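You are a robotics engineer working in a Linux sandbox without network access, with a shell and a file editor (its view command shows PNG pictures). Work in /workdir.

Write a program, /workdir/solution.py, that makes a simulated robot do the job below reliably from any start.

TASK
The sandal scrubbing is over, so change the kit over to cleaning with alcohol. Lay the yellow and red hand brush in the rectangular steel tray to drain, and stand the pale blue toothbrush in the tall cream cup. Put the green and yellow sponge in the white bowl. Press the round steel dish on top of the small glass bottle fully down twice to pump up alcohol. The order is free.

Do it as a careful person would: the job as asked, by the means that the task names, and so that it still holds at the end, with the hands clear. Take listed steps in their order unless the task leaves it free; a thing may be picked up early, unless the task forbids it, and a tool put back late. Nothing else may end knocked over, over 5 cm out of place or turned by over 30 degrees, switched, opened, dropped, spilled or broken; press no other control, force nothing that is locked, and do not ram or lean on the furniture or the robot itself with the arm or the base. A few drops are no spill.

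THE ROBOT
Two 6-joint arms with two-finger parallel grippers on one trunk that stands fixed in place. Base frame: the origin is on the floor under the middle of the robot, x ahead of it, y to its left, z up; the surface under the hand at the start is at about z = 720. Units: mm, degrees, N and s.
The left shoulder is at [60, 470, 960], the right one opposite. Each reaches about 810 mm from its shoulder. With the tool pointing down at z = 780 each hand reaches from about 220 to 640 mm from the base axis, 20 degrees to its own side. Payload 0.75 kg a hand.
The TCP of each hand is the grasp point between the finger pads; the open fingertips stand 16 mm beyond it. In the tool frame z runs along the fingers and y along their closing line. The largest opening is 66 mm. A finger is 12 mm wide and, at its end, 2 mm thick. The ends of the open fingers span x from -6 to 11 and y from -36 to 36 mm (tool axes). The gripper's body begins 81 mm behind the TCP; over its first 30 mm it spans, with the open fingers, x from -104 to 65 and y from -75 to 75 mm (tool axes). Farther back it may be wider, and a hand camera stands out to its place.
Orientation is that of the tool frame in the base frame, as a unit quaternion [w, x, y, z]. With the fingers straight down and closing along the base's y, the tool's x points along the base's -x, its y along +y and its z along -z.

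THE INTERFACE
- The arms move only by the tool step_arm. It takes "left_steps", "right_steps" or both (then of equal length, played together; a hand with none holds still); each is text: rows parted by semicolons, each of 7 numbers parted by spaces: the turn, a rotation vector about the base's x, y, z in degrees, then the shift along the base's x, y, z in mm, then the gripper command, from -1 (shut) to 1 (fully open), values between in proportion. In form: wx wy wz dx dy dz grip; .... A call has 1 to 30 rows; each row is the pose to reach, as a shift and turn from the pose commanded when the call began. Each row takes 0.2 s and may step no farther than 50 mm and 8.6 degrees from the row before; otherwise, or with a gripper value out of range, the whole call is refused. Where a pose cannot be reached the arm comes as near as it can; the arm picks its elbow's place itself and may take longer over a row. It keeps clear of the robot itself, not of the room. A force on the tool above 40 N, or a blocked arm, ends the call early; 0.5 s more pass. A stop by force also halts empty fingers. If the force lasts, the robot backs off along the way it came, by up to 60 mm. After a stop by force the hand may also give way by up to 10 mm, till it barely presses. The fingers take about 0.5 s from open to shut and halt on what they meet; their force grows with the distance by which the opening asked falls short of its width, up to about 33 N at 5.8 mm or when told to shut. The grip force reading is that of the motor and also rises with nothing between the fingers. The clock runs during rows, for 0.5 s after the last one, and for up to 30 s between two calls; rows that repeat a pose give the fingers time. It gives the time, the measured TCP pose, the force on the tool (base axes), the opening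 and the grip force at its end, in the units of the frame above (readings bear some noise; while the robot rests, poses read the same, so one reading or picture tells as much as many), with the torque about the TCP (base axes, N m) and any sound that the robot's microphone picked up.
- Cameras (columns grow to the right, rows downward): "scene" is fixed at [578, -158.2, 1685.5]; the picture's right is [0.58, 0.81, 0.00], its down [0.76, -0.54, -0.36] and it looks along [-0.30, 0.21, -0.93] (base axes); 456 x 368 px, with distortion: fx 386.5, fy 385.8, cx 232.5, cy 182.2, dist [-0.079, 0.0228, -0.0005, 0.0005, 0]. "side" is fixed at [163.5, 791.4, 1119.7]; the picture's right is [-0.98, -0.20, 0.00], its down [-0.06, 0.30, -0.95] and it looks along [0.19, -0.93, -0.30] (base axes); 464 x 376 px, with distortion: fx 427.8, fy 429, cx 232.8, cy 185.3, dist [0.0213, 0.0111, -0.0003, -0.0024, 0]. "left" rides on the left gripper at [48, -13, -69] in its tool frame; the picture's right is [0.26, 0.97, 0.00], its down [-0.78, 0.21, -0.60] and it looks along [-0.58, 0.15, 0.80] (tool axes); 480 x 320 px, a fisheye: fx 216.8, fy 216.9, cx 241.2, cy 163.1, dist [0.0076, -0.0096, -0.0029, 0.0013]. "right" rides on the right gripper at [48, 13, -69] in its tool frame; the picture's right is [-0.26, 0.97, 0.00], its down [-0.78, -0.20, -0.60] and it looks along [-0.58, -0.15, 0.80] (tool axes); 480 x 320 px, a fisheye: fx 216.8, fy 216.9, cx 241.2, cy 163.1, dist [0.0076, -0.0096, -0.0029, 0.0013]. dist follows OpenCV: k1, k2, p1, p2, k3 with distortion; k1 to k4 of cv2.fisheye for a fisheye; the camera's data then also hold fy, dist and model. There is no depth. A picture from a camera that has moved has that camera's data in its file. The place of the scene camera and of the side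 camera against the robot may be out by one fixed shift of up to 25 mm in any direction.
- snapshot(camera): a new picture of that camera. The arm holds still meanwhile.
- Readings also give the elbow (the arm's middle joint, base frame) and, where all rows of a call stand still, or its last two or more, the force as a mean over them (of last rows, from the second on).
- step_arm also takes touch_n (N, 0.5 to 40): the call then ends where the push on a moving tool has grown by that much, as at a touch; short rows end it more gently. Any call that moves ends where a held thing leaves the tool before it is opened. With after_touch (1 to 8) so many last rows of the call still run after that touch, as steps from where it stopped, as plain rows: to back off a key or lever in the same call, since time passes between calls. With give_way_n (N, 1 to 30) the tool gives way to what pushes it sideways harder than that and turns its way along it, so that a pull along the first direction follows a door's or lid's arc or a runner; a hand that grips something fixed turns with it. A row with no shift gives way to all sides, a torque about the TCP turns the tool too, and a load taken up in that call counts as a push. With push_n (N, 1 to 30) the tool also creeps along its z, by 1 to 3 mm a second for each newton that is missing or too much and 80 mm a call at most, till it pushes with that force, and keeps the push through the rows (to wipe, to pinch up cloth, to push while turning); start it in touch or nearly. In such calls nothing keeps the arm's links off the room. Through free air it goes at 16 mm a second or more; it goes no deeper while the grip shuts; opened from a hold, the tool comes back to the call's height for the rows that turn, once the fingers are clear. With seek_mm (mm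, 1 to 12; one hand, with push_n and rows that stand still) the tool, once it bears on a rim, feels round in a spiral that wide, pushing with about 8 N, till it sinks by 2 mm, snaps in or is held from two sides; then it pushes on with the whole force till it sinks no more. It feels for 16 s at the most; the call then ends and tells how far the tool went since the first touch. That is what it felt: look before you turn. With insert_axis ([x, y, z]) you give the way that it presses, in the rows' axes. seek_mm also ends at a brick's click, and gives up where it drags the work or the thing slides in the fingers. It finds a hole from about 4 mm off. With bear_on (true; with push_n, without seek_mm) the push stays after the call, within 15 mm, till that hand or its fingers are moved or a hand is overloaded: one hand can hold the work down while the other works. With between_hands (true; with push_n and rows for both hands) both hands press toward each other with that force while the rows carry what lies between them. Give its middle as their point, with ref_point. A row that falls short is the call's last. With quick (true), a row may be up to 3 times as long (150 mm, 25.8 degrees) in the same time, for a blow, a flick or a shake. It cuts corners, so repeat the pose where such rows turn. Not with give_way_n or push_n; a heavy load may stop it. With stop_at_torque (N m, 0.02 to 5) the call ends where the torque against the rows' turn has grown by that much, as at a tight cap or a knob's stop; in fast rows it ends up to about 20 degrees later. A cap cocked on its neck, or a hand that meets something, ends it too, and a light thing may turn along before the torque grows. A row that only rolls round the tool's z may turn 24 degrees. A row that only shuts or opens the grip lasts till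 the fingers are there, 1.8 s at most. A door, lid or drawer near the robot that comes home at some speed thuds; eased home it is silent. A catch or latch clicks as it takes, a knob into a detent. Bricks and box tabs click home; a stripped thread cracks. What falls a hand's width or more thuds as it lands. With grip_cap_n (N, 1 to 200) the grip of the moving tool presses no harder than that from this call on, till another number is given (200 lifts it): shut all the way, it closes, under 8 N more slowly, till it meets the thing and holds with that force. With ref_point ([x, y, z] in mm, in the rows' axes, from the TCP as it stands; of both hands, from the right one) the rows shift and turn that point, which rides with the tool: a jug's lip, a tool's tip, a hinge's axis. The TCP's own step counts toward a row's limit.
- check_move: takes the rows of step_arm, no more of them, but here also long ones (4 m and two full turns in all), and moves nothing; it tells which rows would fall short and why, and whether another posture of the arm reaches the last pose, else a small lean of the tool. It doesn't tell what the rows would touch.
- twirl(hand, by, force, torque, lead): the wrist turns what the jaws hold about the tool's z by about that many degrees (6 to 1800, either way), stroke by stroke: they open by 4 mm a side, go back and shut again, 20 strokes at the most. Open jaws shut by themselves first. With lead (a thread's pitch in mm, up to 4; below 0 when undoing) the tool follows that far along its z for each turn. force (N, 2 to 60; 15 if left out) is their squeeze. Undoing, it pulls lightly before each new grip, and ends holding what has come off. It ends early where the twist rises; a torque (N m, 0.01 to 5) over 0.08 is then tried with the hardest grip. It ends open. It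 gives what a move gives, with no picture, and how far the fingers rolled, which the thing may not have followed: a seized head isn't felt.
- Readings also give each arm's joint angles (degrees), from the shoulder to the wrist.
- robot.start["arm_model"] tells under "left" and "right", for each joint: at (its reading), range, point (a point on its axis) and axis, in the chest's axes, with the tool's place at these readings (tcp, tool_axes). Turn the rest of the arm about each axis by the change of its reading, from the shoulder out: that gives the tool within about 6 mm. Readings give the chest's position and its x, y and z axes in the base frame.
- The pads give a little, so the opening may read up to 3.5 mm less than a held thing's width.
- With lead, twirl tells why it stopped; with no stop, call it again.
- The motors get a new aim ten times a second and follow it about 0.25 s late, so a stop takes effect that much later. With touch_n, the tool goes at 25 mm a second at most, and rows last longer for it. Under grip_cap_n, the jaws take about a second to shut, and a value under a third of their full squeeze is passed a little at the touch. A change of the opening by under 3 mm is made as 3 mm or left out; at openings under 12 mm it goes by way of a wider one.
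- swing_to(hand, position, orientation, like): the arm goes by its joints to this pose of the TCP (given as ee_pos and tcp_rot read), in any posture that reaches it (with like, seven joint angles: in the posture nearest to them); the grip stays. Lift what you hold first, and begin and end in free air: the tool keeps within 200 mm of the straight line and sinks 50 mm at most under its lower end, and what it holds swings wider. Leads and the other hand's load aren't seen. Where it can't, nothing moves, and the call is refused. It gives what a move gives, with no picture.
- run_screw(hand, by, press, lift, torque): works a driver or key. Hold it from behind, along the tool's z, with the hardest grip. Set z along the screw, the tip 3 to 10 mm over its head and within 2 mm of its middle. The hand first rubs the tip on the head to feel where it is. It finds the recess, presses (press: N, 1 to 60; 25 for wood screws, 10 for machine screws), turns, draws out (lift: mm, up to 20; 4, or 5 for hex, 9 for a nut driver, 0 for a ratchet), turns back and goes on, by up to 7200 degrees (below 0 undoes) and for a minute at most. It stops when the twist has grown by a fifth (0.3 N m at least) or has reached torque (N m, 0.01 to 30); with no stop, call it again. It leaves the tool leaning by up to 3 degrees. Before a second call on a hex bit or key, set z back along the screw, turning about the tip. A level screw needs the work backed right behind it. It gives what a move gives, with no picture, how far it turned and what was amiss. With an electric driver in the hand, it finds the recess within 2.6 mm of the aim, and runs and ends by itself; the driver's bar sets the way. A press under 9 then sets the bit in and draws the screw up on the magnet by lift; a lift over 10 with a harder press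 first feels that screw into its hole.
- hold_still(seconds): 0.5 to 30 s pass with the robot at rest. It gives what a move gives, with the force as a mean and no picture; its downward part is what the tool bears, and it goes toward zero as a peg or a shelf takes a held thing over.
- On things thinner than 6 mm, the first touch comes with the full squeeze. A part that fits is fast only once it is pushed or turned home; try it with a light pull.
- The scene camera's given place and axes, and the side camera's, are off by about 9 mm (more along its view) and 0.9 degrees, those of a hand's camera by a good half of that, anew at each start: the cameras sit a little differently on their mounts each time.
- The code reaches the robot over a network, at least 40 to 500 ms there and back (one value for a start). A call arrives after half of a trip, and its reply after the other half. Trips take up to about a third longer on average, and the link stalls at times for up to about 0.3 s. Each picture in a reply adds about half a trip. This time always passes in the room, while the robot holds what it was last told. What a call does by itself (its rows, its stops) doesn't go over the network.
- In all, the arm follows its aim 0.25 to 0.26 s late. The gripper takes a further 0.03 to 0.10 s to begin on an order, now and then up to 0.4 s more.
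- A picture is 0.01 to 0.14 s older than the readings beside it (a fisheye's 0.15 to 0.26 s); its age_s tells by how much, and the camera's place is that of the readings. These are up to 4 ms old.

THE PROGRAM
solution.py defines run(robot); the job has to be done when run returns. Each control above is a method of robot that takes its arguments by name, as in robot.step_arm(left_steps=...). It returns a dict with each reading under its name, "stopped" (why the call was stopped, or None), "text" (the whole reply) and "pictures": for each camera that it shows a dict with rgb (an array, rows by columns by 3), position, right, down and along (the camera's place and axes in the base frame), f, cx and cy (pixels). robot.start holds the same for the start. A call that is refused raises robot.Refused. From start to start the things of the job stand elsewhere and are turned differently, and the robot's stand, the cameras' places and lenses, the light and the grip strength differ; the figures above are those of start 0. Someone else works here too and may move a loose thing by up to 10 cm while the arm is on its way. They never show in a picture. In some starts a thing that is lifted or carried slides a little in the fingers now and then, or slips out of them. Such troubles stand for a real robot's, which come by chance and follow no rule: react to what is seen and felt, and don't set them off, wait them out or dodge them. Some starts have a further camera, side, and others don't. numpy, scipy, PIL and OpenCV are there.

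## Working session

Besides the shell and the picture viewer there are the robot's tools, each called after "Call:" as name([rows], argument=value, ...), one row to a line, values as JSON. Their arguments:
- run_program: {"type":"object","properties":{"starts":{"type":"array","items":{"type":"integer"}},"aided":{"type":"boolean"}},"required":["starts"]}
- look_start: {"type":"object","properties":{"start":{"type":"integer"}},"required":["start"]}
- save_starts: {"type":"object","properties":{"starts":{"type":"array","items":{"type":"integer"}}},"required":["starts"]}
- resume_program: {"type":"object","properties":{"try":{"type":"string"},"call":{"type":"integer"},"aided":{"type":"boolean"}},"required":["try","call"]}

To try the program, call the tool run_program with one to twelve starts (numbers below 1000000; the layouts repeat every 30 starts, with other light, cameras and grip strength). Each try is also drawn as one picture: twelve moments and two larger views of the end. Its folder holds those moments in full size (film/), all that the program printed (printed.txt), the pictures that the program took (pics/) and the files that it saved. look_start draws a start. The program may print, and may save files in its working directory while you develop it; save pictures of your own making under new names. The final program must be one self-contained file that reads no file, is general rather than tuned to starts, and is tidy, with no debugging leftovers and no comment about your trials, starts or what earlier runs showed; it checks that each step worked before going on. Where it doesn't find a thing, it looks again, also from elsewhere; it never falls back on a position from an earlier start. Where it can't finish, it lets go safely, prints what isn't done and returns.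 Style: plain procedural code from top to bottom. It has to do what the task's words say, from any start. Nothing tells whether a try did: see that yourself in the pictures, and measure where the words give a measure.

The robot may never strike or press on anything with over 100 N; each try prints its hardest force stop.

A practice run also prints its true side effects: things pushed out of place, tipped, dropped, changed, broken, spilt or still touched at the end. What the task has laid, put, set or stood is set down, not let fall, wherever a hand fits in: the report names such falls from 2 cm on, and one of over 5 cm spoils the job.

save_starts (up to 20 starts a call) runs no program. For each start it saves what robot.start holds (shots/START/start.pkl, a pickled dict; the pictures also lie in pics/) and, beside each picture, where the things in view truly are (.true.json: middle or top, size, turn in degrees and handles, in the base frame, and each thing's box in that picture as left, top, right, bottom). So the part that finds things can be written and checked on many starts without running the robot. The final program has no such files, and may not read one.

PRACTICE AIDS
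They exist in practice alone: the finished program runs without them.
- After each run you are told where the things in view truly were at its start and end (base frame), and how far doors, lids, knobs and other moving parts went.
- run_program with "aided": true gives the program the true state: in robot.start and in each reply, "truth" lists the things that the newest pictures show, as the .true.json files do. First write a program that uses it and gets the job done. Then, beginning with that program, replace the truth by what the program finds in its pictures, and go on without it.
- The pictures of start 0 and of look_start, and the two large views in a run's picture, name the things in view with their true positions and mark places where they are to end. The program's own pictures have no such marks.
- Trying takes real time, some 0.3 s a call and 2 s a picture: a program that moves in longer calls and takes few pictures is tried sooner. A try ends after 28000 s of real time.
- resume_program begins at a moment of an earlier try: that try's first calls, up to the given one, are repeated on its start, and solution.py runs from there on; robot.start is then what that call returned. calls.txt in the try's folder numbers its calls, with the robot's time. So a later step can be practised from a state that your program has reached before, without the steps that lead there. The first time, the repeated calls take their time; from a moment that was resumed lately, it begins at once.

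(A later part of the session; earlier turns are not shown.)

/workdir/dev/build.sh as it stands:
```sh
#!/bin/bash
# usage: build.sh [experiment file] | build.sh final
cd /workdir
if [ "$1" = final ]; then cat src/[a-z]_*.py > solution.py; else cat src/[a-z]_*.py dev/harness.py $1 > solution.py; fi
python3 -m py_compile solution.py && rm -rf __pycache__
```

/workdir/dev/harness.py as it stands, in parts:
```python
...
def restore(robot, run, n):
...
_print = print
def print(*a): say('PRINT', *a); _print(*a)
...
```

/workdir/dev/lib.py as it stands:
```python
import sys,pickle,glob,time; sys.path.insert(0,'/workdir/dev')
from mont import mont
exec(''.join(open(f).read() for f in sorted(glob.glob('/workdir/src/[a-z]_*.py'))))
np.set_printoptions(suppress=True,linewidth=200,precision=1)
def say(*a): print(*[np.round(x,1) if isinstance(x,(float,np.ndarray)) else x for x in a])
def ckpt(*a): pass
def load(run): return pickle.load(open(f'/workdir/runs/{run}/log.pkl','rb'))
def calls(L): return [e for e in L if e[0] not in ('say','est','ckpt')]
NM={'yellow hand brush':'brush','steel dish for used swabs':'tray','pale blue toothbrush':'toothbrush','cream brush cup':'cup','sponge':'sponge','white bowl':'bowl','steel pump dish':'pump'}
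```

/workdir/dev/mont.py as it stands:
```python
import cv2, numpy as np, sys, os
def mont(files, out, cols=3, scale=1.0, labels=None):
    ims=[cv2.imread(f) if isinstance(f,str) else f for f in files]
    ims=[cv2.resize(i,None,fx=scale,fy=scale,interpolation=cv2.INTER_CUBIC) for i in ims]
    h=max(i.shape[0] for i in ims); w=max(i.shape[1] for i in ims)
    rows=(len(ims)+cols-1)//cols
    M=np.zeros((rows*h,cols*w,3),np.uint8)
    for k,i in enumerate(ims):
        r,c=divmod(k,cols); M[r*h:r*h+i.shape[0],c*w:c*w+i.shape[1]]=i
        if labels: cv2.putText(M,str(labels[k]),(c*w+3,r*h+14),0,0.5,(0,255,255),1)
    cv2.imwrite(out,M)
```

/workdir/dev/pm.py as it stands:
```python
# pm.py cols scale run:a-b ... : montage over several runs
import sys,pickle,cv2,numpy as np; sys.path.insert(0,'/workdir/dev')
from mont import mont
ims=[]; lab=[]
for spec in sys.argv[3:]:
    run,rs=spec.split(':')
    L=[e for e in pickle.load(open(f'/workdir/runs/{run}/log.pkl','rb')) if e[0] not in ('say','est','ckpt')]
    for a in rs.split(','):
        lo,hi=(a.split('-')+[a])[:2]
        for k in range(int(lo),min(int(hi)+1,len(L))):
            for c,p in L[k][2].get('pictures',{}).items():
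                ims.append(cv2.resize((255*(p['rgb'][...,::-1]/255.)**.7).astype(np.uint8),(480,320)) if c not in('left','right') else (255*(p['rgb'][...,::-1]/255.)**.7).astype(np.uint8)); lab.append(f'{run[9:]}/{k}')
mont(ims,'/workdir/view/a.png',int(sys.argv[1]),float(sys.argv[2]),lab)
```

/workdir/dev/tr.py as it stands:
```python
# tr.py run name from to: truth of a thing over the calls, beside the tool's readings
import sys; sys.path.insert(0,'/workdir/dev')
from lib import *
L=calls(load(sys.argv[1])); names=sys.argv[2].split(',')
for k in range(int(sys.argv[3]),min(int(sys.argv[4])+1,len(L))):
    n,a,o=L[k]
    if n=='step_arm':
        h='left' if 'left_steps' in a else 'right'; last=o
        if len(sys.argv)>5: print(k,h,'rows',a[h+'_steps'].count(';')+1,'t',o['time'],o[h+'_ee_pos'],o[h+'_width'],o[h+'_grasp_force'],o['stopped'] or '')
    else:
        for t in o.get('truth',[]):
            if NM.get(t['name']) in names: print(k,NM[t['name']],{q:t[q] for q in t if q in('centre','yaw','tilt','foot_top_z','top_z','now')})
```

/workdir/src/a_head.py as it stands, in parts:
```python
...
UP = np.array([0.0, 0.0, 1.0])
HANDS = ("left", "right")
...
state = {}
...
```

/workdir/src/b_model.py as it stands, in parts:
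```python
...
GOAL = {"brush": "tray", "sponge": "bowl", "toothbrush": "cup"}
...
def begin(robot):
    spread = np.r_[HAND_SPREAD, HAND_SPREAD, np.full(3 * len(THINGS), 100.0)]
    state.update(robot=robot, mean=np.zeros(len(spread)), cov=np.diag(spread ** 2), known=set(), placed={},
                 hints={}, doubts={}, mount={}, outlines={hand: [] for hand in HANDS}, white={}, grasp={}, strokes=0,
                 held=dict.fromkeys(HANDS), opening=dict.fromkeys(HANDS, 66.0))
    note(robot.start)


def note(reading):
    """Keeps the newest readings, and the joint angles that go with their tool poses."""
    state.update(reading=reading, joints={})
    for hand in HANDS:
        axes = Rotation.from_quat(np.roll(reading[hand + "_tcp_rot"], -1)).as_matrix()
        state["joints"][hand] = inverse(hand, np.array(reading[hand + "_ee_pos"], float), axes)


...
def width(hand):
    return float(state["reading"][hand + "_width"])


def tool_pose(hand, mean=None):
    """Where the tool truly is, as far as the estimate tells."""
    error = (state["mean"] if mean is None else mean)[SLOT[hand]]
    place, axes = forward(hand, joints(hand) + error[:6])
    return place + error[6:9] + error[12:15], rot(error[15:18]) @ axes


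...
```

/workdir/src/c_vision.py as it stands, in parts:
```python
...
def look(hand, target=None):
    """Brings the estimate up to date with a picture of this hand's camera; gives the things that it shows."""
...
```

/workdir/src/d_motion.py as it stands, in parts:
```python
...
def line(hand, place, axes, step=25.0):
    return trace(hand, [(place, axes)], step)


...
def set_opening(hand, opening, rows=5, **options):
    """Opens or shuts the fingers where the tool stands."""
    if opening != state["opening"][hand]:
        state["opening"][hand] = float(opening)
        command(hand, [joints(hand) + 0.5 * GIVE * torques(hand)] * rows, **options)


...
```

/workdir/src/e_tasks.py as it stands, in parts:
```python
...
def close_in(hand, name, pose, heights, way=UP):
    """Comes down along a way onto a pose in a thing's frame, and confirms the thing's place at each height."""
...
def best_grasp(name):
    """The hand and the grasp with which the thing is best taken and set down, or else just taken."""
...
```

```bash
cd /workdir && python3 dev/pm.py 5 0.75 014_start5:46 014_start6:46 014_start7:50 015_start10:50 015_start11:47 015_start12:56 015_start13:47 015_start8:46 015_start9:49 016_start14:49 016_start15:48 016_start16:46 016_start17:49 016_start18:95 016_start19:42 016_start30:48 016_start41:46; python3 - <<'EOF'
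import sys; sys.path.insert(0,'/workdir/dev')
from lib import *
C=calls(load('016_start19'))
for k in (39,40,41,42,49): print(k,C[k][2]['text'][:1500]); print([t for t in C[k][2].get('truth',[]) if t['name'] in ('sponge','white bowl')])
EOF
```

```text
39 taken
[{'name': 'sponge', 'centre': [502.0, -7.0, 771.0], 'corners': [[548.0, 11.0, 789.0], [501.0, 43.0, 792.0], [460.0, -31.0, 745.0], [510.0, -57.0, 766.0]], 'top_z': 809.0}, {'name': 'white bowl', 'centre': [495.0, -14.0, 750.0], 'size': [110.0, 108.0, 59.0], 'yaw': 69.0, 'tilt': 0, 'foot_top_z': [720.0, 779.0]}]
40 time: 82.3
left_ee_pos: [307.6, 425.6, 1034.7]
left_tcp_rot: [0.02, 0.01, 1.0, 0.002]
left_ft_force: [-1.2, 0.3, -1.6]
left_mean force: [-0.83, 0.16, -1.49]
left_moment: [0.02, -0.17, -0.01]
left_width: 66.0
left_grasp_force: 0.0
left_joint angles: [10.7, -21.6, 0.0, 116.6, -0.7, 82.7, 9.5]
left_elbow: [6.2, 480.0, 1261.0]
right_ee_pos: [517.8, 3.4, 806.1]
right_tcp_rot: [-0.187, 0.957, 0.058, 0.213]
right_ft_force: [-2.6, -2.9, 0.3]
right_mean force: [-1.25, -2.61, 0.0]
right_moment: [0.21, -0.05, -0.03]
right_width: 66.0
right_grasp_force: 0.0
right_joint angles: [46.2, 52.8, 0.0, 60.9, -1.4, 33.3, -139.9]
right_elbow: [250.0, -272.0, 1093.9]
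right joints allow a turn about the tool's z of: [310.0, -30.0]
chest position: [0.0, 0.2, 960.0]
chest axes: [[1.0, 0.0, 0.0], [0.0, 1.0, 0.0], [0.0, 0.0, 1.0]]
[{'name': 'sponge', 'centre': [499.0, -10.0, 769.0], 'corners': [[545.0, 11.0, 792.0], [493.0, 42.0, 789.0], [453.0, -31.0, 745.0], [505.0, -60.0, 748.0]], 'top_z': 813.0}, {'name': 'white bowl', 'centre': [495.0, -14.0, 750.0], 'size': [110.0, 108.0, 59.0], 'yaw': 69.0, 'tilt': 0, 'foot_top_z': [720.0, 779.0]}]
41 time: 84.9
left_ee_pos: [307.7, 425.6, 1034.8]
left_tcp_rot: [0.02, 0.01, 1.0, 0.002]
left_ft_force: [-0.3, -0.1, -1.2]
left_moment: [-0.01, -0.11, 0.02]
left_width: 66.0
left_grasp_force: 0.1
left_joint angles: [10.7, -21.6, 0.0, 116.6, -0.7, 82.8, 9.5]
left_elbow: [6.2, 480.0, 1261.0]
right_ee_pos: [500.9, -12.8, 842.6]
right_tcp_rot: [-0.189, 0.957, 0.06, 0.211]
right_ft_force: [8.3, 10.8, -4.7]
right_moment: [-0.12, 0.13, 0.0]
right_width: 66.0
right_grasp_force: 0.0
right_joint angles: [46.2, 44.5, 0.0, 69.5, -1.0, 33.1, -140.3]
right_elbow: [235.0, -288.1, 1132.0]
right joints allow a turn about the tool's z of: [310.0, -30.0]
chest position: [0.0, 0.2, 960.0]
chest axes: [[1.0, 0.0, 0.0], [0.0, 1.0, 0.0], [0.0, 0.0, 1.0]]
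[{'name': 'sponge', 'centre': [492.0, -18.0, 803.0], 'corners': [[531.0, -13.0, 842.0], [489.0, 29.0, 831.0], [453.0, -19.0, 773.0], [494.0, -65.0, 774.0]], 'top_z': 854.0}, {'name': 'white bowl', 'centre': [495.0, -14.0, 750.0], 'size': [110.0, 108.0, 59.0], 'yaw': 69.0, 'tilt': 0, 'foot_top_z': [720.0, 779.0]}]
42 taken
[{'name': 'sponge', 'centre': [492.0, -18.0, 803.0], 'corners': [[531.0, -13.0, 842.0], [490.0, 29.0, 831.0], [453.0, -19.0, 773.0], [494.0, -65.0, 774.0]], 'top_z': 854.0}, {'name': 'white bowl', 'centre': [495.0, -14.0, 750.0], 'size': [110.0, 108.0, 59.0], 'yaw': 69.0, 'tilt': 0, 'foot_top_z': [720.0, 779.0]}]
49 time: 102.8
left_ee_pos: [307.6, 425.7, 1035.2]
left_tcp_rot: [0.02, 0.01, 1.0, 0.002]
left_ft_force: [-0.2, -0.1, 0.4]
left_mean force: [-0.2, 0.12, -0.32]
left_moment: [-0.04, -0.01, -0.01]
left_width: 66.0
left_grasp_force: 0.1
left_joint angles: [10.7, -21.6, 0.0, 116.6, -0.7, 82.8, 9.5]
left_elbow: [6.2, 480.0, 1261.0]
right_ee_pos: [448.5, -51.6, 962.6]
right_tcp_rot: [0.057, 0.013, 0.996, 0.064]
right_ft_force: [6.6, 7.5, 2.4]
right_mean force: [2.58, 3.31, 1.14]
right_moment: [-0.31, 0.19, 0.02]
right_width: 0.0
right_grasp_force: 23.6
right_joint angles: [47.1, 39.6, 0.0, 49.1, 0.1, 81.5, 48.5]
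right_elbow: [222.0, -296.1, 1153.0]
right joints allow a turn about the tool's z of: [120.0, -220.0]
chest position: [0.0, 0.2, 960.0]
chest axes: [[1.0, 0.0, 0.0], [0.0, 1.0, 0.0], [0.0, 0.0, 1.0]]
heard: thud
[{'name': 'sponge', 'centre': [314.0, 130.0, 769.0], 'corners': [[348.0, 95.0, 796.0], [340.0, 167.0, 736.0], [281.0, 165.0, 742.0], [288.0, 94.0, 801.0]], 'top_z': 817.0}, {'name': 'white bowl', 'centre': [495.0, -14.0, 750.0], 'size': [110.0, 108.0, 59.0], 'yaw': 69.0, 'tilt': 0, 'foot_top_z': [720.0, 779.0]}]
```

View /workdir/view/a.png

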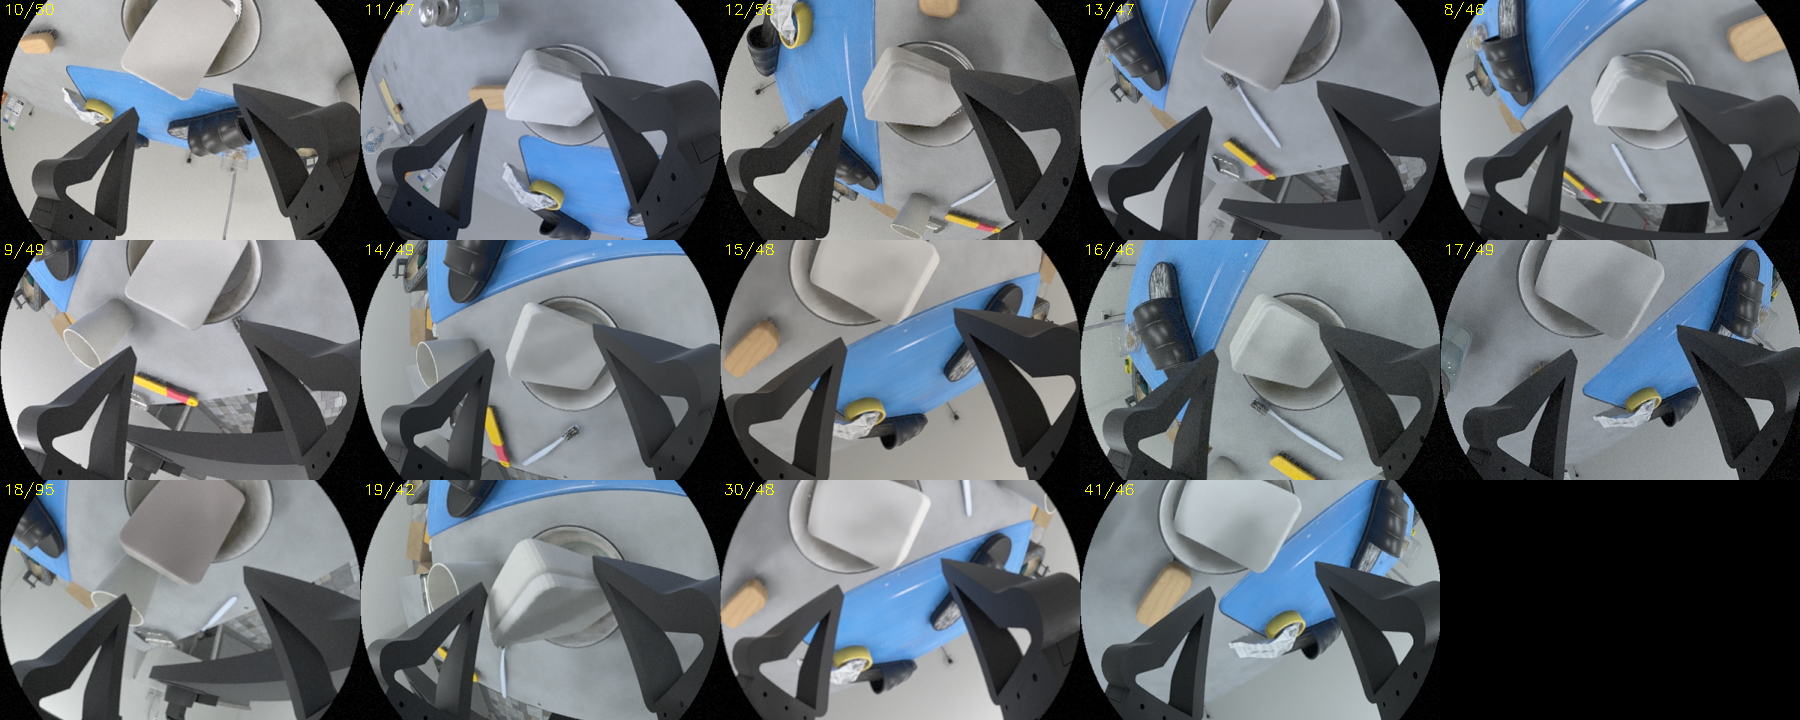

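```bash
cd /workdir && ls dev/exp*; cat dev/exp$(ls dev | grep -o 'exp[0-9]*' | sed 's/exp//' | sort -n | tail -1).py; python3 dev/pm.py 4 1.0 016_start19:29 016_start14:32-34 016_start16:29-31 016_start17:31-33 015_start8:29-31 016_start30:30-32 016_start41:29-31 015_start10:31-33
```

```text
dev/exp1.py
dev/exp2.py
dev/exp3.py
dev/exp4.py
dev/exp5.py
dev/exp6.py
dev/exp7.py
def experiment(robot):
    begin(robot); h = 'right'
    for y in (-70, -200):
        travel(h, np.array([320., y, 1000]), DOWN, 25); look(h)
    if where('sponge')[2] > 90: state['mean'][SLOT['sponge'][2]] -= 180
    s0 = [t for t in robot.start['truth'] if t['name'] == 'sponge'][0]['centre'][1]
    #        x, y, z, yaw, roll, opening
    V = {-220: [(0, 0, 18, 0, 0, 44), (0, 0, 12, 0, 0, 44), (0, 0, 14, 90, 0, 60)],
         -170: [(0, 18, 16, 0, 0, 42), (0, 18, 11, 0, 0, 42), (0, 12, 13, 0, 0, 52)],
         -107: [(33, 18, 10, 45, 0, 64), (31, 16, 10, 45, 0, 66), (36, 12, 10, 30, 0, 66)]}[int(s0)]
    for x, y, z, yaw, roll, opening in V:
        set_opening(h, opening, grip_cap_n=200)
        axes = rot([0, 0, yaw]) @ DOWN; g = (np.array([x, y, z]) - axes @ TIP, axes)
        try: close_in(h, 'sponge', g, (100, 45))
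        except Trouble: _print('lost'); return
        p, A = combine(frame_of('sponge'), g)
        settle(h, p + UP * (38 - z), A, 1); line(h, p, A, 3); settle(h, p, A, 2); t0 = truth('sponge', h); zz = tool_pose(h)[0][2] - p[2]
        set_opening(h, 0, 8, grip_cap_n=15); t1 = truth('sponge', h); w = width(h)
        line(h, p + UP * 40, A, 5); t2 = truth('sponge', h); w2 = width(h)
        _print((x, y, z, yaw, opening), round(zz, 1), t0['centre'], t1['centre'], w, t2['centre'], t2['top_z'], w2)
        line(h, p + UP * 12, A, 5); set_opening(h, opening, grip_cap_n=200); line(h, p + UP * 90, A, 10); state['known'].add('sponge'); look(h); look(h)
```

View /workdir/view/a.png

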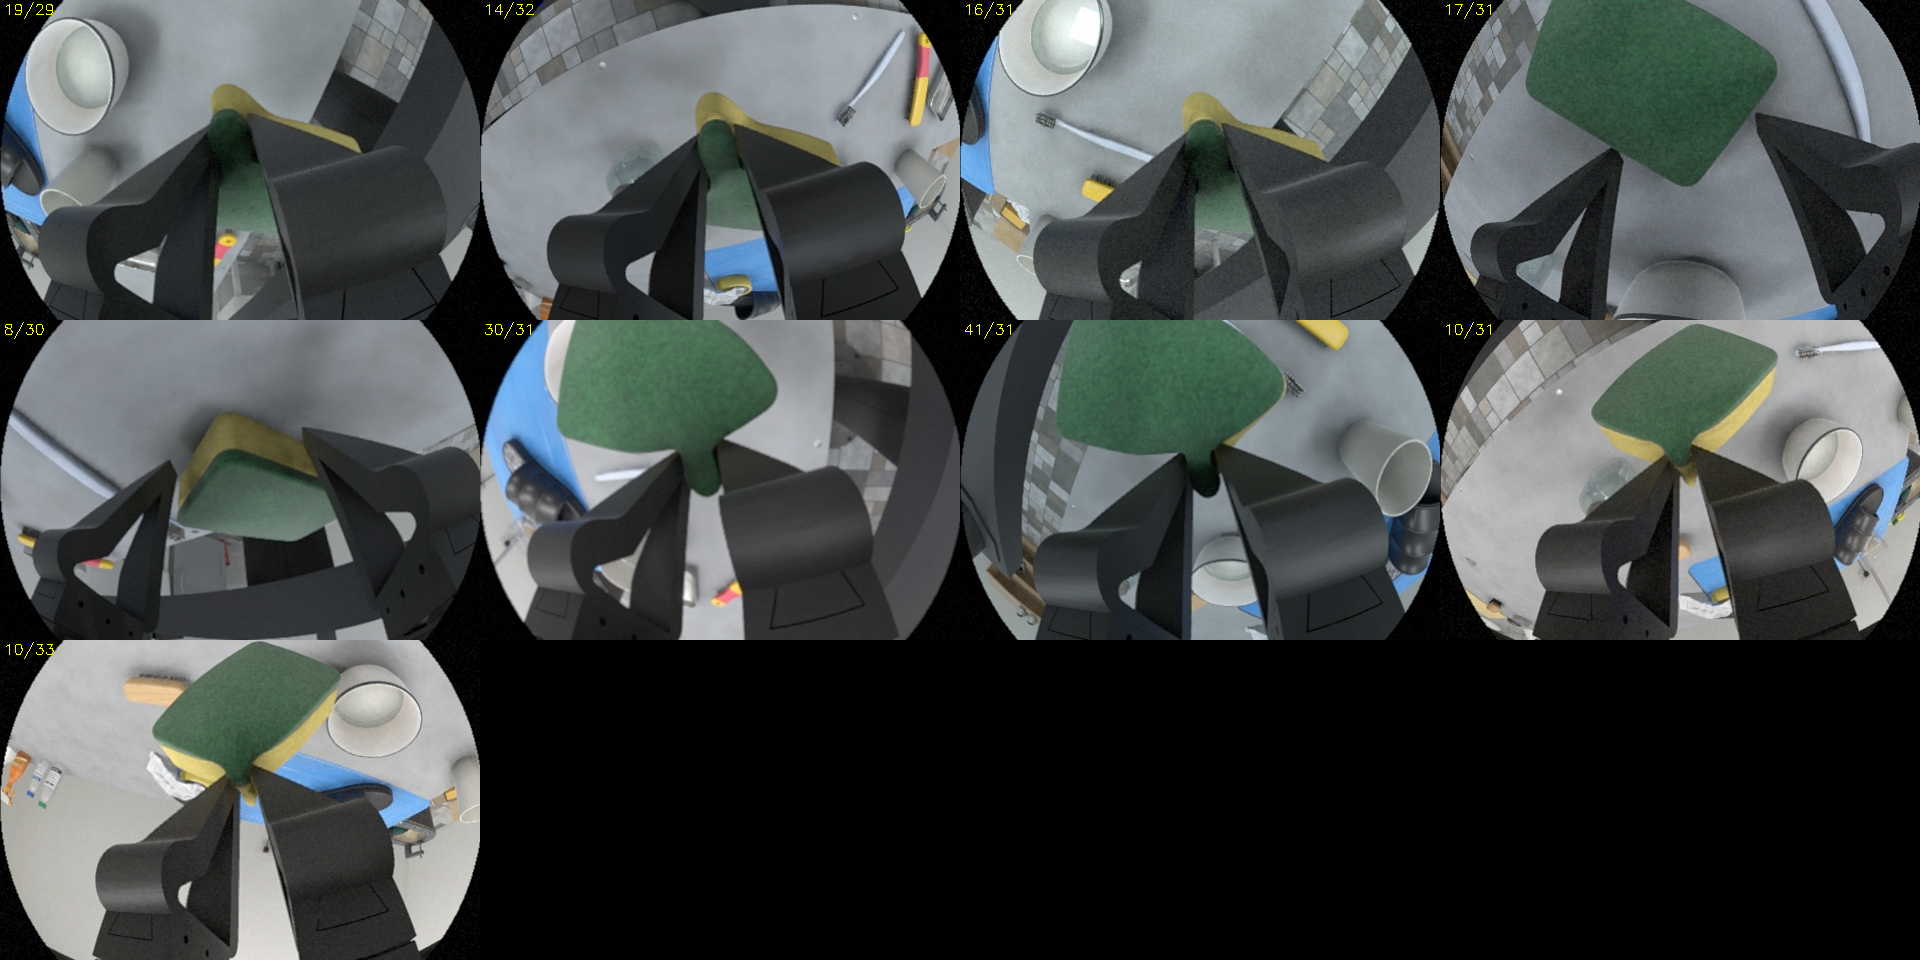

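```bash
cd /workdir && cat > dev/exp8.py <<'EOF'
def sp():
    for t in state['reading'].get('truth', []):
        if t['name'] == 'sponge': return t['centre'], t['top_z']
def cycle(h, force, g=None):
    if g is None:
        state['known'].add('sponge'); look(h)
        _, g = best_grasp('sponge')
        close_in(h, 'sponge', g, (40, 0))
        set_opening(h, 0, 16, grip_cap_n=force)
    p, A = tool_pose(h); w = width(h); s0 = sp()
    line(h, p + UP * 50, A); s1 = sp(); w1 = width(h); f1 = state['reading'][h + '_grasp_force']
    line(h, p + UP * 2, A, 10); set_opening(h, 66, 7, grip_cap_n=200)
    line(h, p - 60 * A[:, 2], A, 8); s2 = sp()
    _print(force, w, w1, f1, s0, s1, s2, 'STUCK' if s2[0][2] > 742 else '')
    return s2[0][2] <= 742
def experiment(robot):
    begin(robot); restore(robot, '016_start19', 27); note(robot.start); h = 'right'
    state['held'][h] = None
    if not cycle(h, 15, 1): return
    for f in (4, 6, 9, 15) * 3:
        if not cycle(h, f): return
EOF
dev/build.sh dev/exp8.py
```

```text
(no output)
```

Call:
resume_program(try="016_start19", call=27, aided=true)

```text
start 19: the program ran to its end; ended at 375 s after 158 calls; force stops 0; side effects: none; picture: runs/017_start19/film.png
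truly, at the start (base frame, mm): yellow hand brush middle [291.0, 271.0, 732.0], turned 80.0 degrees; steel dish for used swabs middle [451.0, 328.0, 729.0], turned 177.0 degrees; pale blue toothbrush middle [321.0, 122.0, 727.0], turned -10.0 degrees; cream brush cup middle [490.0, 120.0, 768.0], turned -88.0 degrees; sponge middle [320.0, -14.0, 736.0]; white bowl middle [495.0, -14.0, 750.0], turned 69.0 degrees; steel pump dish middle [380.0, -240.0, 815.0], slid to -0.0 (shut 0.0, open 6.0); steel pump collar middle [380.0, -240.0, 768.0], turned -90.0 degrees; glass pump bottle middle [380.0, -240.0, 760.0], turned -90.0 degrees
truly, at the end (base frame, mm): yellow hand brush middle [291.0, 271.0, 732.0], turned 80.0 degrees; steel dish for used swabs middle [451.0, 328.0, 729.0], turned 177.0 degrees; pale blue toothbrush middle [321.0, 122.0, 727.0], turned -10.0 degrees; cream brush cup middle [490.0, 120.0, 768.0], turned -88.0 degrees; sponge middle [285.0, 10.0, 736.0]; white bowl middle [495.0, -14.0, 750.0], turned 69.0 degrees; steel pump dish middle [380.0, -240.0, 815.0], slid to -0.0 (shut 0.0, open 6.0); steel pump collar middle [380.0, -240.0, 768.0], turned -90.0 degrees; glass pump bottle middle [380.0, -240.0, 760.0], turned -90.0 degrees; nail brush middle [520.0, -250.0, 737.0], turned -90.0 degrees; black right sandal middle [716.0, 109.0, 760.0], turned 136.0 degrees
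truly, parts that move: steel pump dish slides from 0 (shut) to 6 (open) mm: -0 at the start, -0 to -0 on the way, -0 at the end
15 14.8 13.2 13.5 ([320.0, -16.0, 738.0], 758.0) ([322.0, -15.0, 782.0], 804.0) ([317.0, -9.0, 736.0], 752.0) 
4 39.4 36.2 2.7 ([317.0, -8.0, 737.0], 753.0) ([319.0, -5.0, 784.0], 803.0) ([316.0, -7.0, 736.0], 752.0) 
6 29.8 23.6 3.2 ([314.0, -7.0, 737.0], 754.0) ([314.0, -3.0, 786.0], 807.0) ([314.0, -4.0, 736.0], 752.0) 
9 27.2 23.4 5.3 ([312.0, -5.0, 737.0], 755.0) ([316.0, -3.0, 781.0], 802.0) ([309.0, -3.0, 736.0], 752.0) 
15 13.8 12.0 12.6 ([310.0, -4.0, 738.0], 758.0) ([311.0, -3.0, 782.0], 804.0) ([303.0, 3.0, 736.0], 752.0) 
4 40.0 35.8 2.7 ([303.0, 3.0, 737.0], 753.0) ([304.0, 4.0, 780.0], 803.0) ([301.0, 3.0, 736.0], 752.0) 
6 23.8 21.2 4.6 ([301.0, 6.0, 738.0], 757.0) ([301.0, 7.0, 787.0], 806.0) ([299.0, 7.0, 736.0], 752.0) 
9 19.6 17.2 5.7 ([297.0, 9.0, 738.0], 759.0) ([298.0, 9.0, 786.0], 809.0) ([298.0, 10.0, 736.0], 752.0) 
15 15.6 14.0 12.8 ([298.0, 13.0, 737.0], 756.0) ([300.0, 14.0, 778.0], 801.0) ([294.0, 7.0, 736.0], 752.0) 
4 41.6 38.4 2.7 ([294.0, 7.0, 737.0], 754.0) ([295.0, 9.0, 782.0], 801.0) ([293.0, 5.0, 736.0], 752.0) 
6 33.0 30.2 3.5 ([293.0, 5.0, 737.0], 753.0) ([296.0, 7.0, 782.0], 803.0) ([292.0, 5.0, 736.0], 752.0) 
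9 24.4 16.8 5.4 ([292.0, 4.0, 737.0], 755.0) ([293.0, 9.0, 790.0], 812.0) ([288.0, 7.0, 736.0], 752.0) 
15 11.0 11.0 13.5 ([289.0, 9.0, 739.0], 760.0) ([289.0, 9.0, 783.0], 805.0) ([285.0, 10.0, 736.0], 752.0)
```

```bash
cd /workdir && python3 dev/pm.py 2 1.9 016_start19:39,42,46,48; python3 dev/tr.py 016_start19 sponge 43 48; python3 - <<'EOF'
import sys; sys.path.insert(0,'/workdir/dev')
from lib import *
L=load('016_start19'); C=calls(L)
k=0; est=None
for e in L:
    if e[0]=='est' and e[1] in HANDS: est=e[2]
    if e[0]=='ckpt': state.update(e[2])
    if e[0] in('say','est','ckpt'): continue
    if 26<=k<=48 and e[0]=='step_arm':
        state['mean']=est['mean']; note(e[2]); p,A=tool_pose('right')
        t=[t for t in e[2]['truth'] if t['name']=='sponge']
        if t: print(k,e[2]['right_width'],((np.array(t[0]['corners'])-p)@A).round().tolist(),((np.array(t[0]['centre'])-p)@A).round())
    k+=1
EOF
```

```text
46 sponge {'centre': [504.0, -28.0, 874.0], 'top_z': 907.0}
48 sponge {'centre': [481.0, -20.0, 933.0], 'top_z': 964.0}
27 14.8 [[-15.0, -42.0, 13.0], [-78.0, 22.0, 1.0], [-26.0, 56.0, 25.0], [24.0, -5.0, 12.0]] [-26.   6.  12.]
28 13.2 [[-13.0, -42.0, 16.0], [-79.0, 22.0, 13.0], [-23.0, 56.0, 27.0], [25.0, -7.0, 25.0]] [-25.   5.  17.]
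30 12.2 [[27.0, 2.0, 30.0], [-12.0, -38.0, 22.0], [-75.0, 36.0, 19.0], [-22.0, 65.0, 10.0]] [-23.  14.  22.]
32 12.2 [[28.0, 1.0, 29.0], [-11.0, -39.0, 22.0], [-74.0, 35.0, 20.0], [-22.0, 64.0, 9.0]] [-23.  14.  22.]
33 12.2 [[28.0, 1.0, 29.0], [-11.0, -39.0, 22.0], [-74.0, 35.0, 19.0], [-22.0, 63.0, 9.0]] [-23.  15.  22.]
35 12.2 [[29.0, 1.0, 29.0], [-10.0, -38.0, 22.0], [-73.0, 36.0, 19.0], [-21.0, 64.0, 9.0]] [-22.  15.  21.]
37 12.2 [[29.0, 1.0, 29.0], [-11.0, -38.0, 22.0], [-74.0, 36.0, 20.0], [-21.0, 64.0, 10.0]] [-22.  14.  22.]
38 11.6 [[28.0, 3.0, 29.0], [-11.0, -38.0, 21.0], [-72.0, 37.0, 18.0], [-20.0, 65.0, 9.0]] [-22.  15.  21.]
40 66.0 [[28.0, 2.0, 26.0], [-19.0, -37.0, 21.0], [-78.0, 36.0, 16.0], [-31.0, 73.0, 22.0]] [-25.  19.  20.]
41 66.0 [[35.0, 5.0, 12.0], [-5.0, -39.0, 22.0], [-65.0, 16.0, 40.0], [-30.0, 67.0, 37.0]] [-17.  14.  29.]
43 66.0 [[6.0, 75.0, 52.0], [-25.0, -23.0, 38.0], [-48.0, -16.0, 20.0], [-17.0, 82.0, 35.0]] [-21.  29.  36.]
44 66.0 [[-75.0, -6.0, 28.0], [-65.0, 81.0, 52.0], [-1.0, 75.0, 44.0], [-11.0, -11.0, 20.0]] [-38.  35.  35.]
45 66.0 [[-66.0, 84.0, 50.0], [-1.0, 79.0, 44.0], [-9.0, -7.0, 21.0], [-74.0, -2.0, 28.0]] [-37.  39.  35.]
47 66.0 [[-72.0, 71.0, 50.0], [-7.0, 75.0, 45.0], [-4.0, -11.0, 19.0], [-68.0, -15.0, 25.0]] [-38.  30.  34.]
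```

View /workdir/view/a.png

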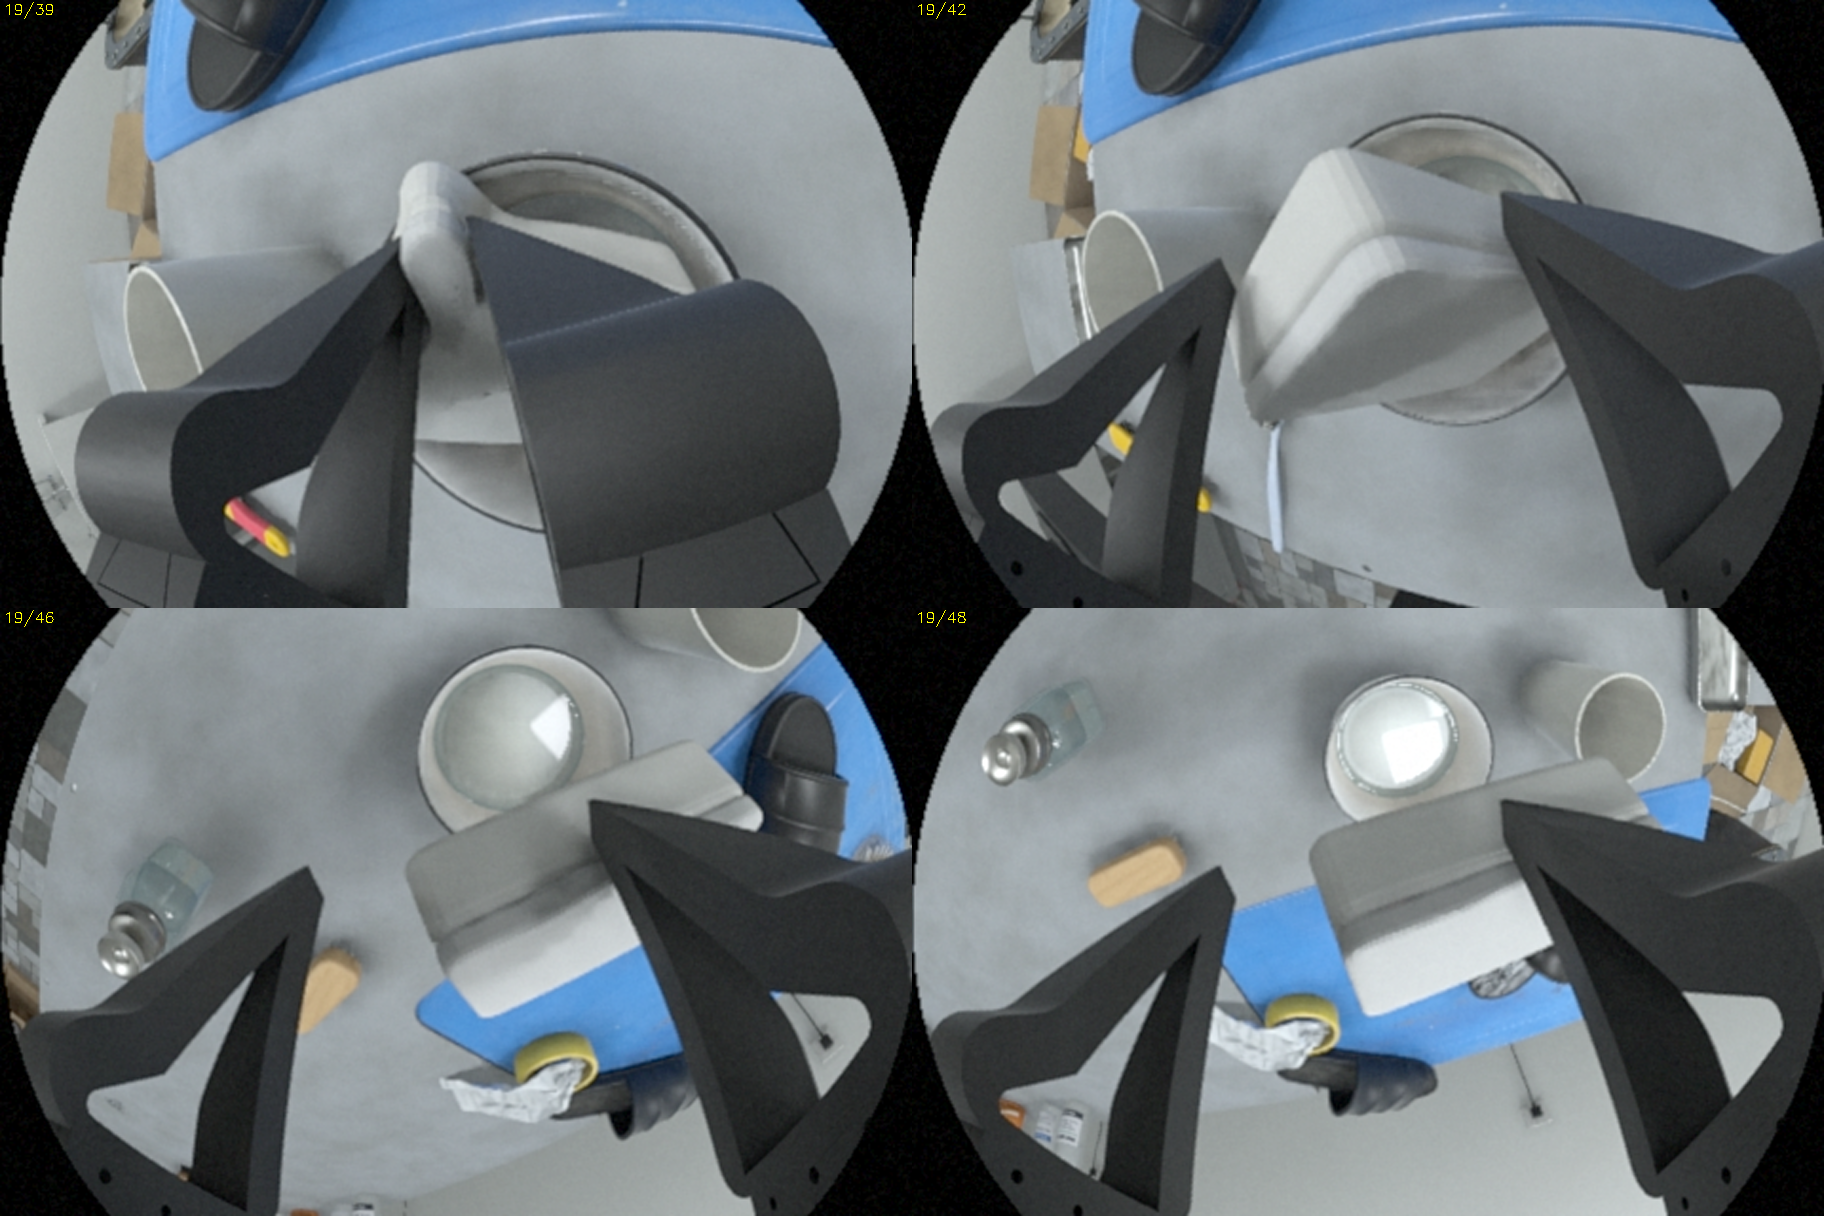

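```bash
cd /workdir && cat > dev/slides.py <<'EOF'
# slides.py runs...: the held thing's true place in the tool's frame over each carry
import sys; sys.path.insert(0,'/workdir/dev')
from lib import *
for run in sys.argv[1:]:
    L=pickle.load(open(run+'/log.pkl','rb'))
    k=0; est=None; out={}
    for e in L:
        if e[0]=='est' and e[1] in HANDS: est=e[2]
        if e[0]=='ckpt': state.update(e[2])
        if e[0] in('say','est','ckpt'): continue
        if e[0]=='step_arm' and est:
            h='left' if 'left_steps' in e[1] else 'right'
            if float(e[1][h+'_steps'].split()[-1])<-0.99 and e[2][h+'_width']>1.5:
                state['mean']=est['mean']; note(e[2]); p,A=tool_pose(h)
                for t in e[2].get('truth',[]):
                    n=NM.get(t['name'])
                    if n in GOAL and np.linalg.norm(np.array(t['centre'])-p)<60: out.setdefault(n,[]).append((k,(np.array(t['centre'])-p)@A,e[2][h+'_width']))
        k+=1
    for n,v in out.items():
        P=np.array([x[1] for x in v]); d=np.linalg.norm(np.diff(P,axis=0),axis=1)
        print(run[5:],n,'first',P[0].round(),'last',P[-1].round(),'steps',[(v[i+1][0],round(float(d[i]),1)) for i in range(len(d)) if d[i]>3], [x[2] for x in (v[0],v[-1])])
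EOF
python3 dev/slides.py runs/014* runs/015* runs/016* | sort -k2,2 -s
```

```text
014_start5 brush first [14. -3. 12.] last [14. -3. 10.] steps [] [29.4, 29.4]
014_start6 brush first [-8.  1. 11.] last [-10.  -0.  11.] steps [] [29.6, 29.6]
014_start7 brush first [-5. -2. 10.] last [-6. -3.  9.] steps [] [29.6, 29.6]
015_start10 brush first [-23.  -4.  23.] last [-27.   3.  21.] steps [(103, 8.3)] [30.0, 29.4]
015_start11 brush first [13. -3. 12.] last [21.  5. 11.] steps [(105, 9.1), (108, 3.8)] [29.6, 29.2]
015_start12 brush first [16. -3. 10.] last [16. -5.  9.] steps [] [29.2, 29.0]
015_start13 brush first [31.  2. 22.] last [32. -3. 22.] steps [(122, 5.6)] [30.2, 30.2]
015_start8 brush first [15.  2.  9.] last [16.  2.  8.] steps [] [29.1, 29.1]
015_start9 brush first [-10.  -2.  14.] last [-11.  -2.  13.] steps [] [29.7, 29.7]
016_start14 brush first [16. -4.  9.] last [12. -2.  8.] steps [(102, 6.8)] [29.0, 29.0]
016_start15 brush first [15.  1. 15.] last [17. -2. 14.] steps [] [29.6, 29.6]
016_start16 brush first [ 8. -3. 12.] last [20. -9.  9.] steps [(111, 7.4)] [29.9, 29.9]
016_start17 brush first [18. -1. 12.] last [19. -0. 11.] steps [] [29.8, 29.8]
016_start18 brush first [16. -4. 11.] last [16.  5. 10.] steps [(165, 7.9)] [29.7, 29.5]
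016_start19 brush first [ 14. -10.  15.] last [ 6. -1. 13.] steps [(102, 12.1), (104, 3.2)] [29.8, 29.8]
016_start30 brush first [16. -5. 10.] last [20. -5. 10.] steps [(107, 4.7)] [28.9, 28.9]
016_start41 brush first [11. -4.  9.] last [21.  4.  9.] steps [(107, 10.9)] [28.8, 28.8]
014_start5 sponge first [ 45. -12.  22.] last [43. -9. 25.] steps [(30, 6.1), (40, 3.4)] [22.1, 7.6]
014_start6 sponge first [ 42. -12.  15.] last [40. -9. 14.] steps [(32, 4.2), (34, 4.1)] [26.0, 10.4]
014_start7 sponge first [45. 10. 23.] last [42. 11. 26.] steps [(35, 7.6), (37, 5.8), (45, 4.1)] [16.9, 7.3]
015_start10 sponge first [46. 11. 13.] last [40.  5. 32.] steps [(30, 36.9), (32, 4.7), (38, 6.5), (42, 6.3), (44, 3.9), (45, 3.4), (46, 3.3)] [11.6, 6.7]
015_start11 sponge first [-27.  13.  21.] last [-29.   7.  27.] steps [(35, 8.7)] [14.0, 14.0]
015_start12 sponge first [-29.  16.  21.] last [-30.  14.  29.] steps [(35, 10.0), (48, 3.8)] [14.6, 9.2]
015_start13 sponge first [37. 14. 23.] last [31. 10. 28.] steps [(33, 5.2), (35, 6.0)] [14.3, 13.2]
015_start8 sponge first [-29.   7.  21.] last [-29.   6.  25.] steps [] [13.9, 13.9]
015_start9 sponge first [42. 13. 24.] last [32. 10. 24.] steps [(34, 10.8)] [14.1, 14.1]
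016_start14 sponge first [-25.  10.  13.] last [-33.  15.  17.] steps [(31, 7.7), (33, 10.3), (36, 3.4)] [16.5, 12.0]
016_start15 sponge first [40. -9. 19.] last [ 37. -12.  23.] steps [(31, 4.5), (33, 4.2)] [14.0, 13.2]
016_start16 sponge first [-28.  13.  12.] last [-26.  11.  21.] steps [(30, 8.0)] [14.3, 13.9]
016_start17 sponge first [ 40. -11.  19.] last [ 40. -11.  22.] steps [(33, 5.4)] [14.4, 14.2]
016_start18 sponge first [44.  9. 20.] last [26.  6. 35.] steps [(30, 26.6), (32, 7.2), (35, 12.6), (36, 5.9), (40, 3.6), (42, 3.8), (43, 4.6), (44, 12.6), (45, 15.8), (46, 11.9), (47, 4.6), (49, 7.4), (50, 4.6), (51, 3.9), (52, 3.3), (54, 8.9), (55, 8.2), (58, 4.2), (59, 10.0), (63, 5.8), (64, 5.4), (66, 5.7), (68, 11.2), (69, 8.4), (74, 4.4), (75, 9.7), (77, 5.8), (78, 8.1), (79, 37.0), (80, 25.4), (82, 18.9), (86, 5.0), (89, 7.1)] [12.5, 11.2]
016_start19 sponge first [-26.   6.  12.] last [-22.  15.  21.] steps [(28, 4.8), (30, 10.8)] [14.8, 11.6]
016_start30 sponge first [32. -9. 18.] last [39. -4. 24.] steps [(30, 3.3), (32, 11.2), (34, 3.6)] [17.2, 12.1]
016_start41 sponge first [ 34. -13.  19.] last [ 34. -15.  24.] steps [(30, 4.1), (32, 3.0)] [16.0, 11.2]
014_start5 toothbrush first [ 9. -3. 11.] last [10. -2.  9.] steps [] [9.6, 9.2]
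014_start6 toothbrush first [-2.  1.  9.] last [-3.  1.  8.] steps [] [10.1, 10.1]
014_start7 toothbrush first [-3. -3.  8.] last [-6. -1.  8.] steps [(156, 4.4), (178, 3.0), (180, 3.9), (197, 3.6)] [10.3, 10.3]
015_start10 toothbrush first [23. -5. 13.] last [25.  0.  8.] steps [(142, 8.1), (153, 7.6), (162, 4.5)] [8.0, 8.0]
015_start12 toothbrush first [ 4. -4. 10.] last [ 9. -4.  8.] steps [(176, 7.0), (188, 3.3), (196, 3.1), (198, 4.3)] [9.6, 9.6]
015_start13 toothbrush first [-4.  1. 10.] last [-9. -4.  8.] steps [(159, 8.1), (176, 8.7), (203, 7.5)] [10.1, 10.1]
015_start8 toothbrush first [ 7. -2. 14.] last [ 5.  2. 16.] steps [] [9.3, 9.0]
015_start9 toothbrush first [24.  0.  7.] last [20. -1.  5.] steps [(159, 4.9), (172, 3.8), (181, 4.1)] [8.4, 8.4]
016_start14 toothbrush first [10. -1. 12.] last [ 8. -1. 15.] steps [(137, 3.3), (140, 3.9)] [9.2, 9.2]
016_start15 toothbrush first [23. -1.  9.] last [19. -0.  7.] steps [] [8.4, 8.4]
016_start16 toothbrush first [14. -4.  8.] last [18. -6. 14.] steps [(151, 6.3)] [8.5, 8.5]
016_start17 toothbrush first [15.  1. 12.] last [11. -0.  8.] steps [(144, 6.0)] [9.6, 9.6]
016_start18 toothbrush first [19.  4. 12.] last [21.  2.  7.] steps [(203, 6.9)] [8.4, 8.4]
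016_start30 toothbrush first [10. -3. 17.] last [12.  4. 14.] steps [(158, 9.5)] [9.4, 9.0]
016_start41 toothbrush first [ 9. -4. 11.] last [ 8. -5. 13.] steps [(144, 3.1)] [9.6, 9.6]
```

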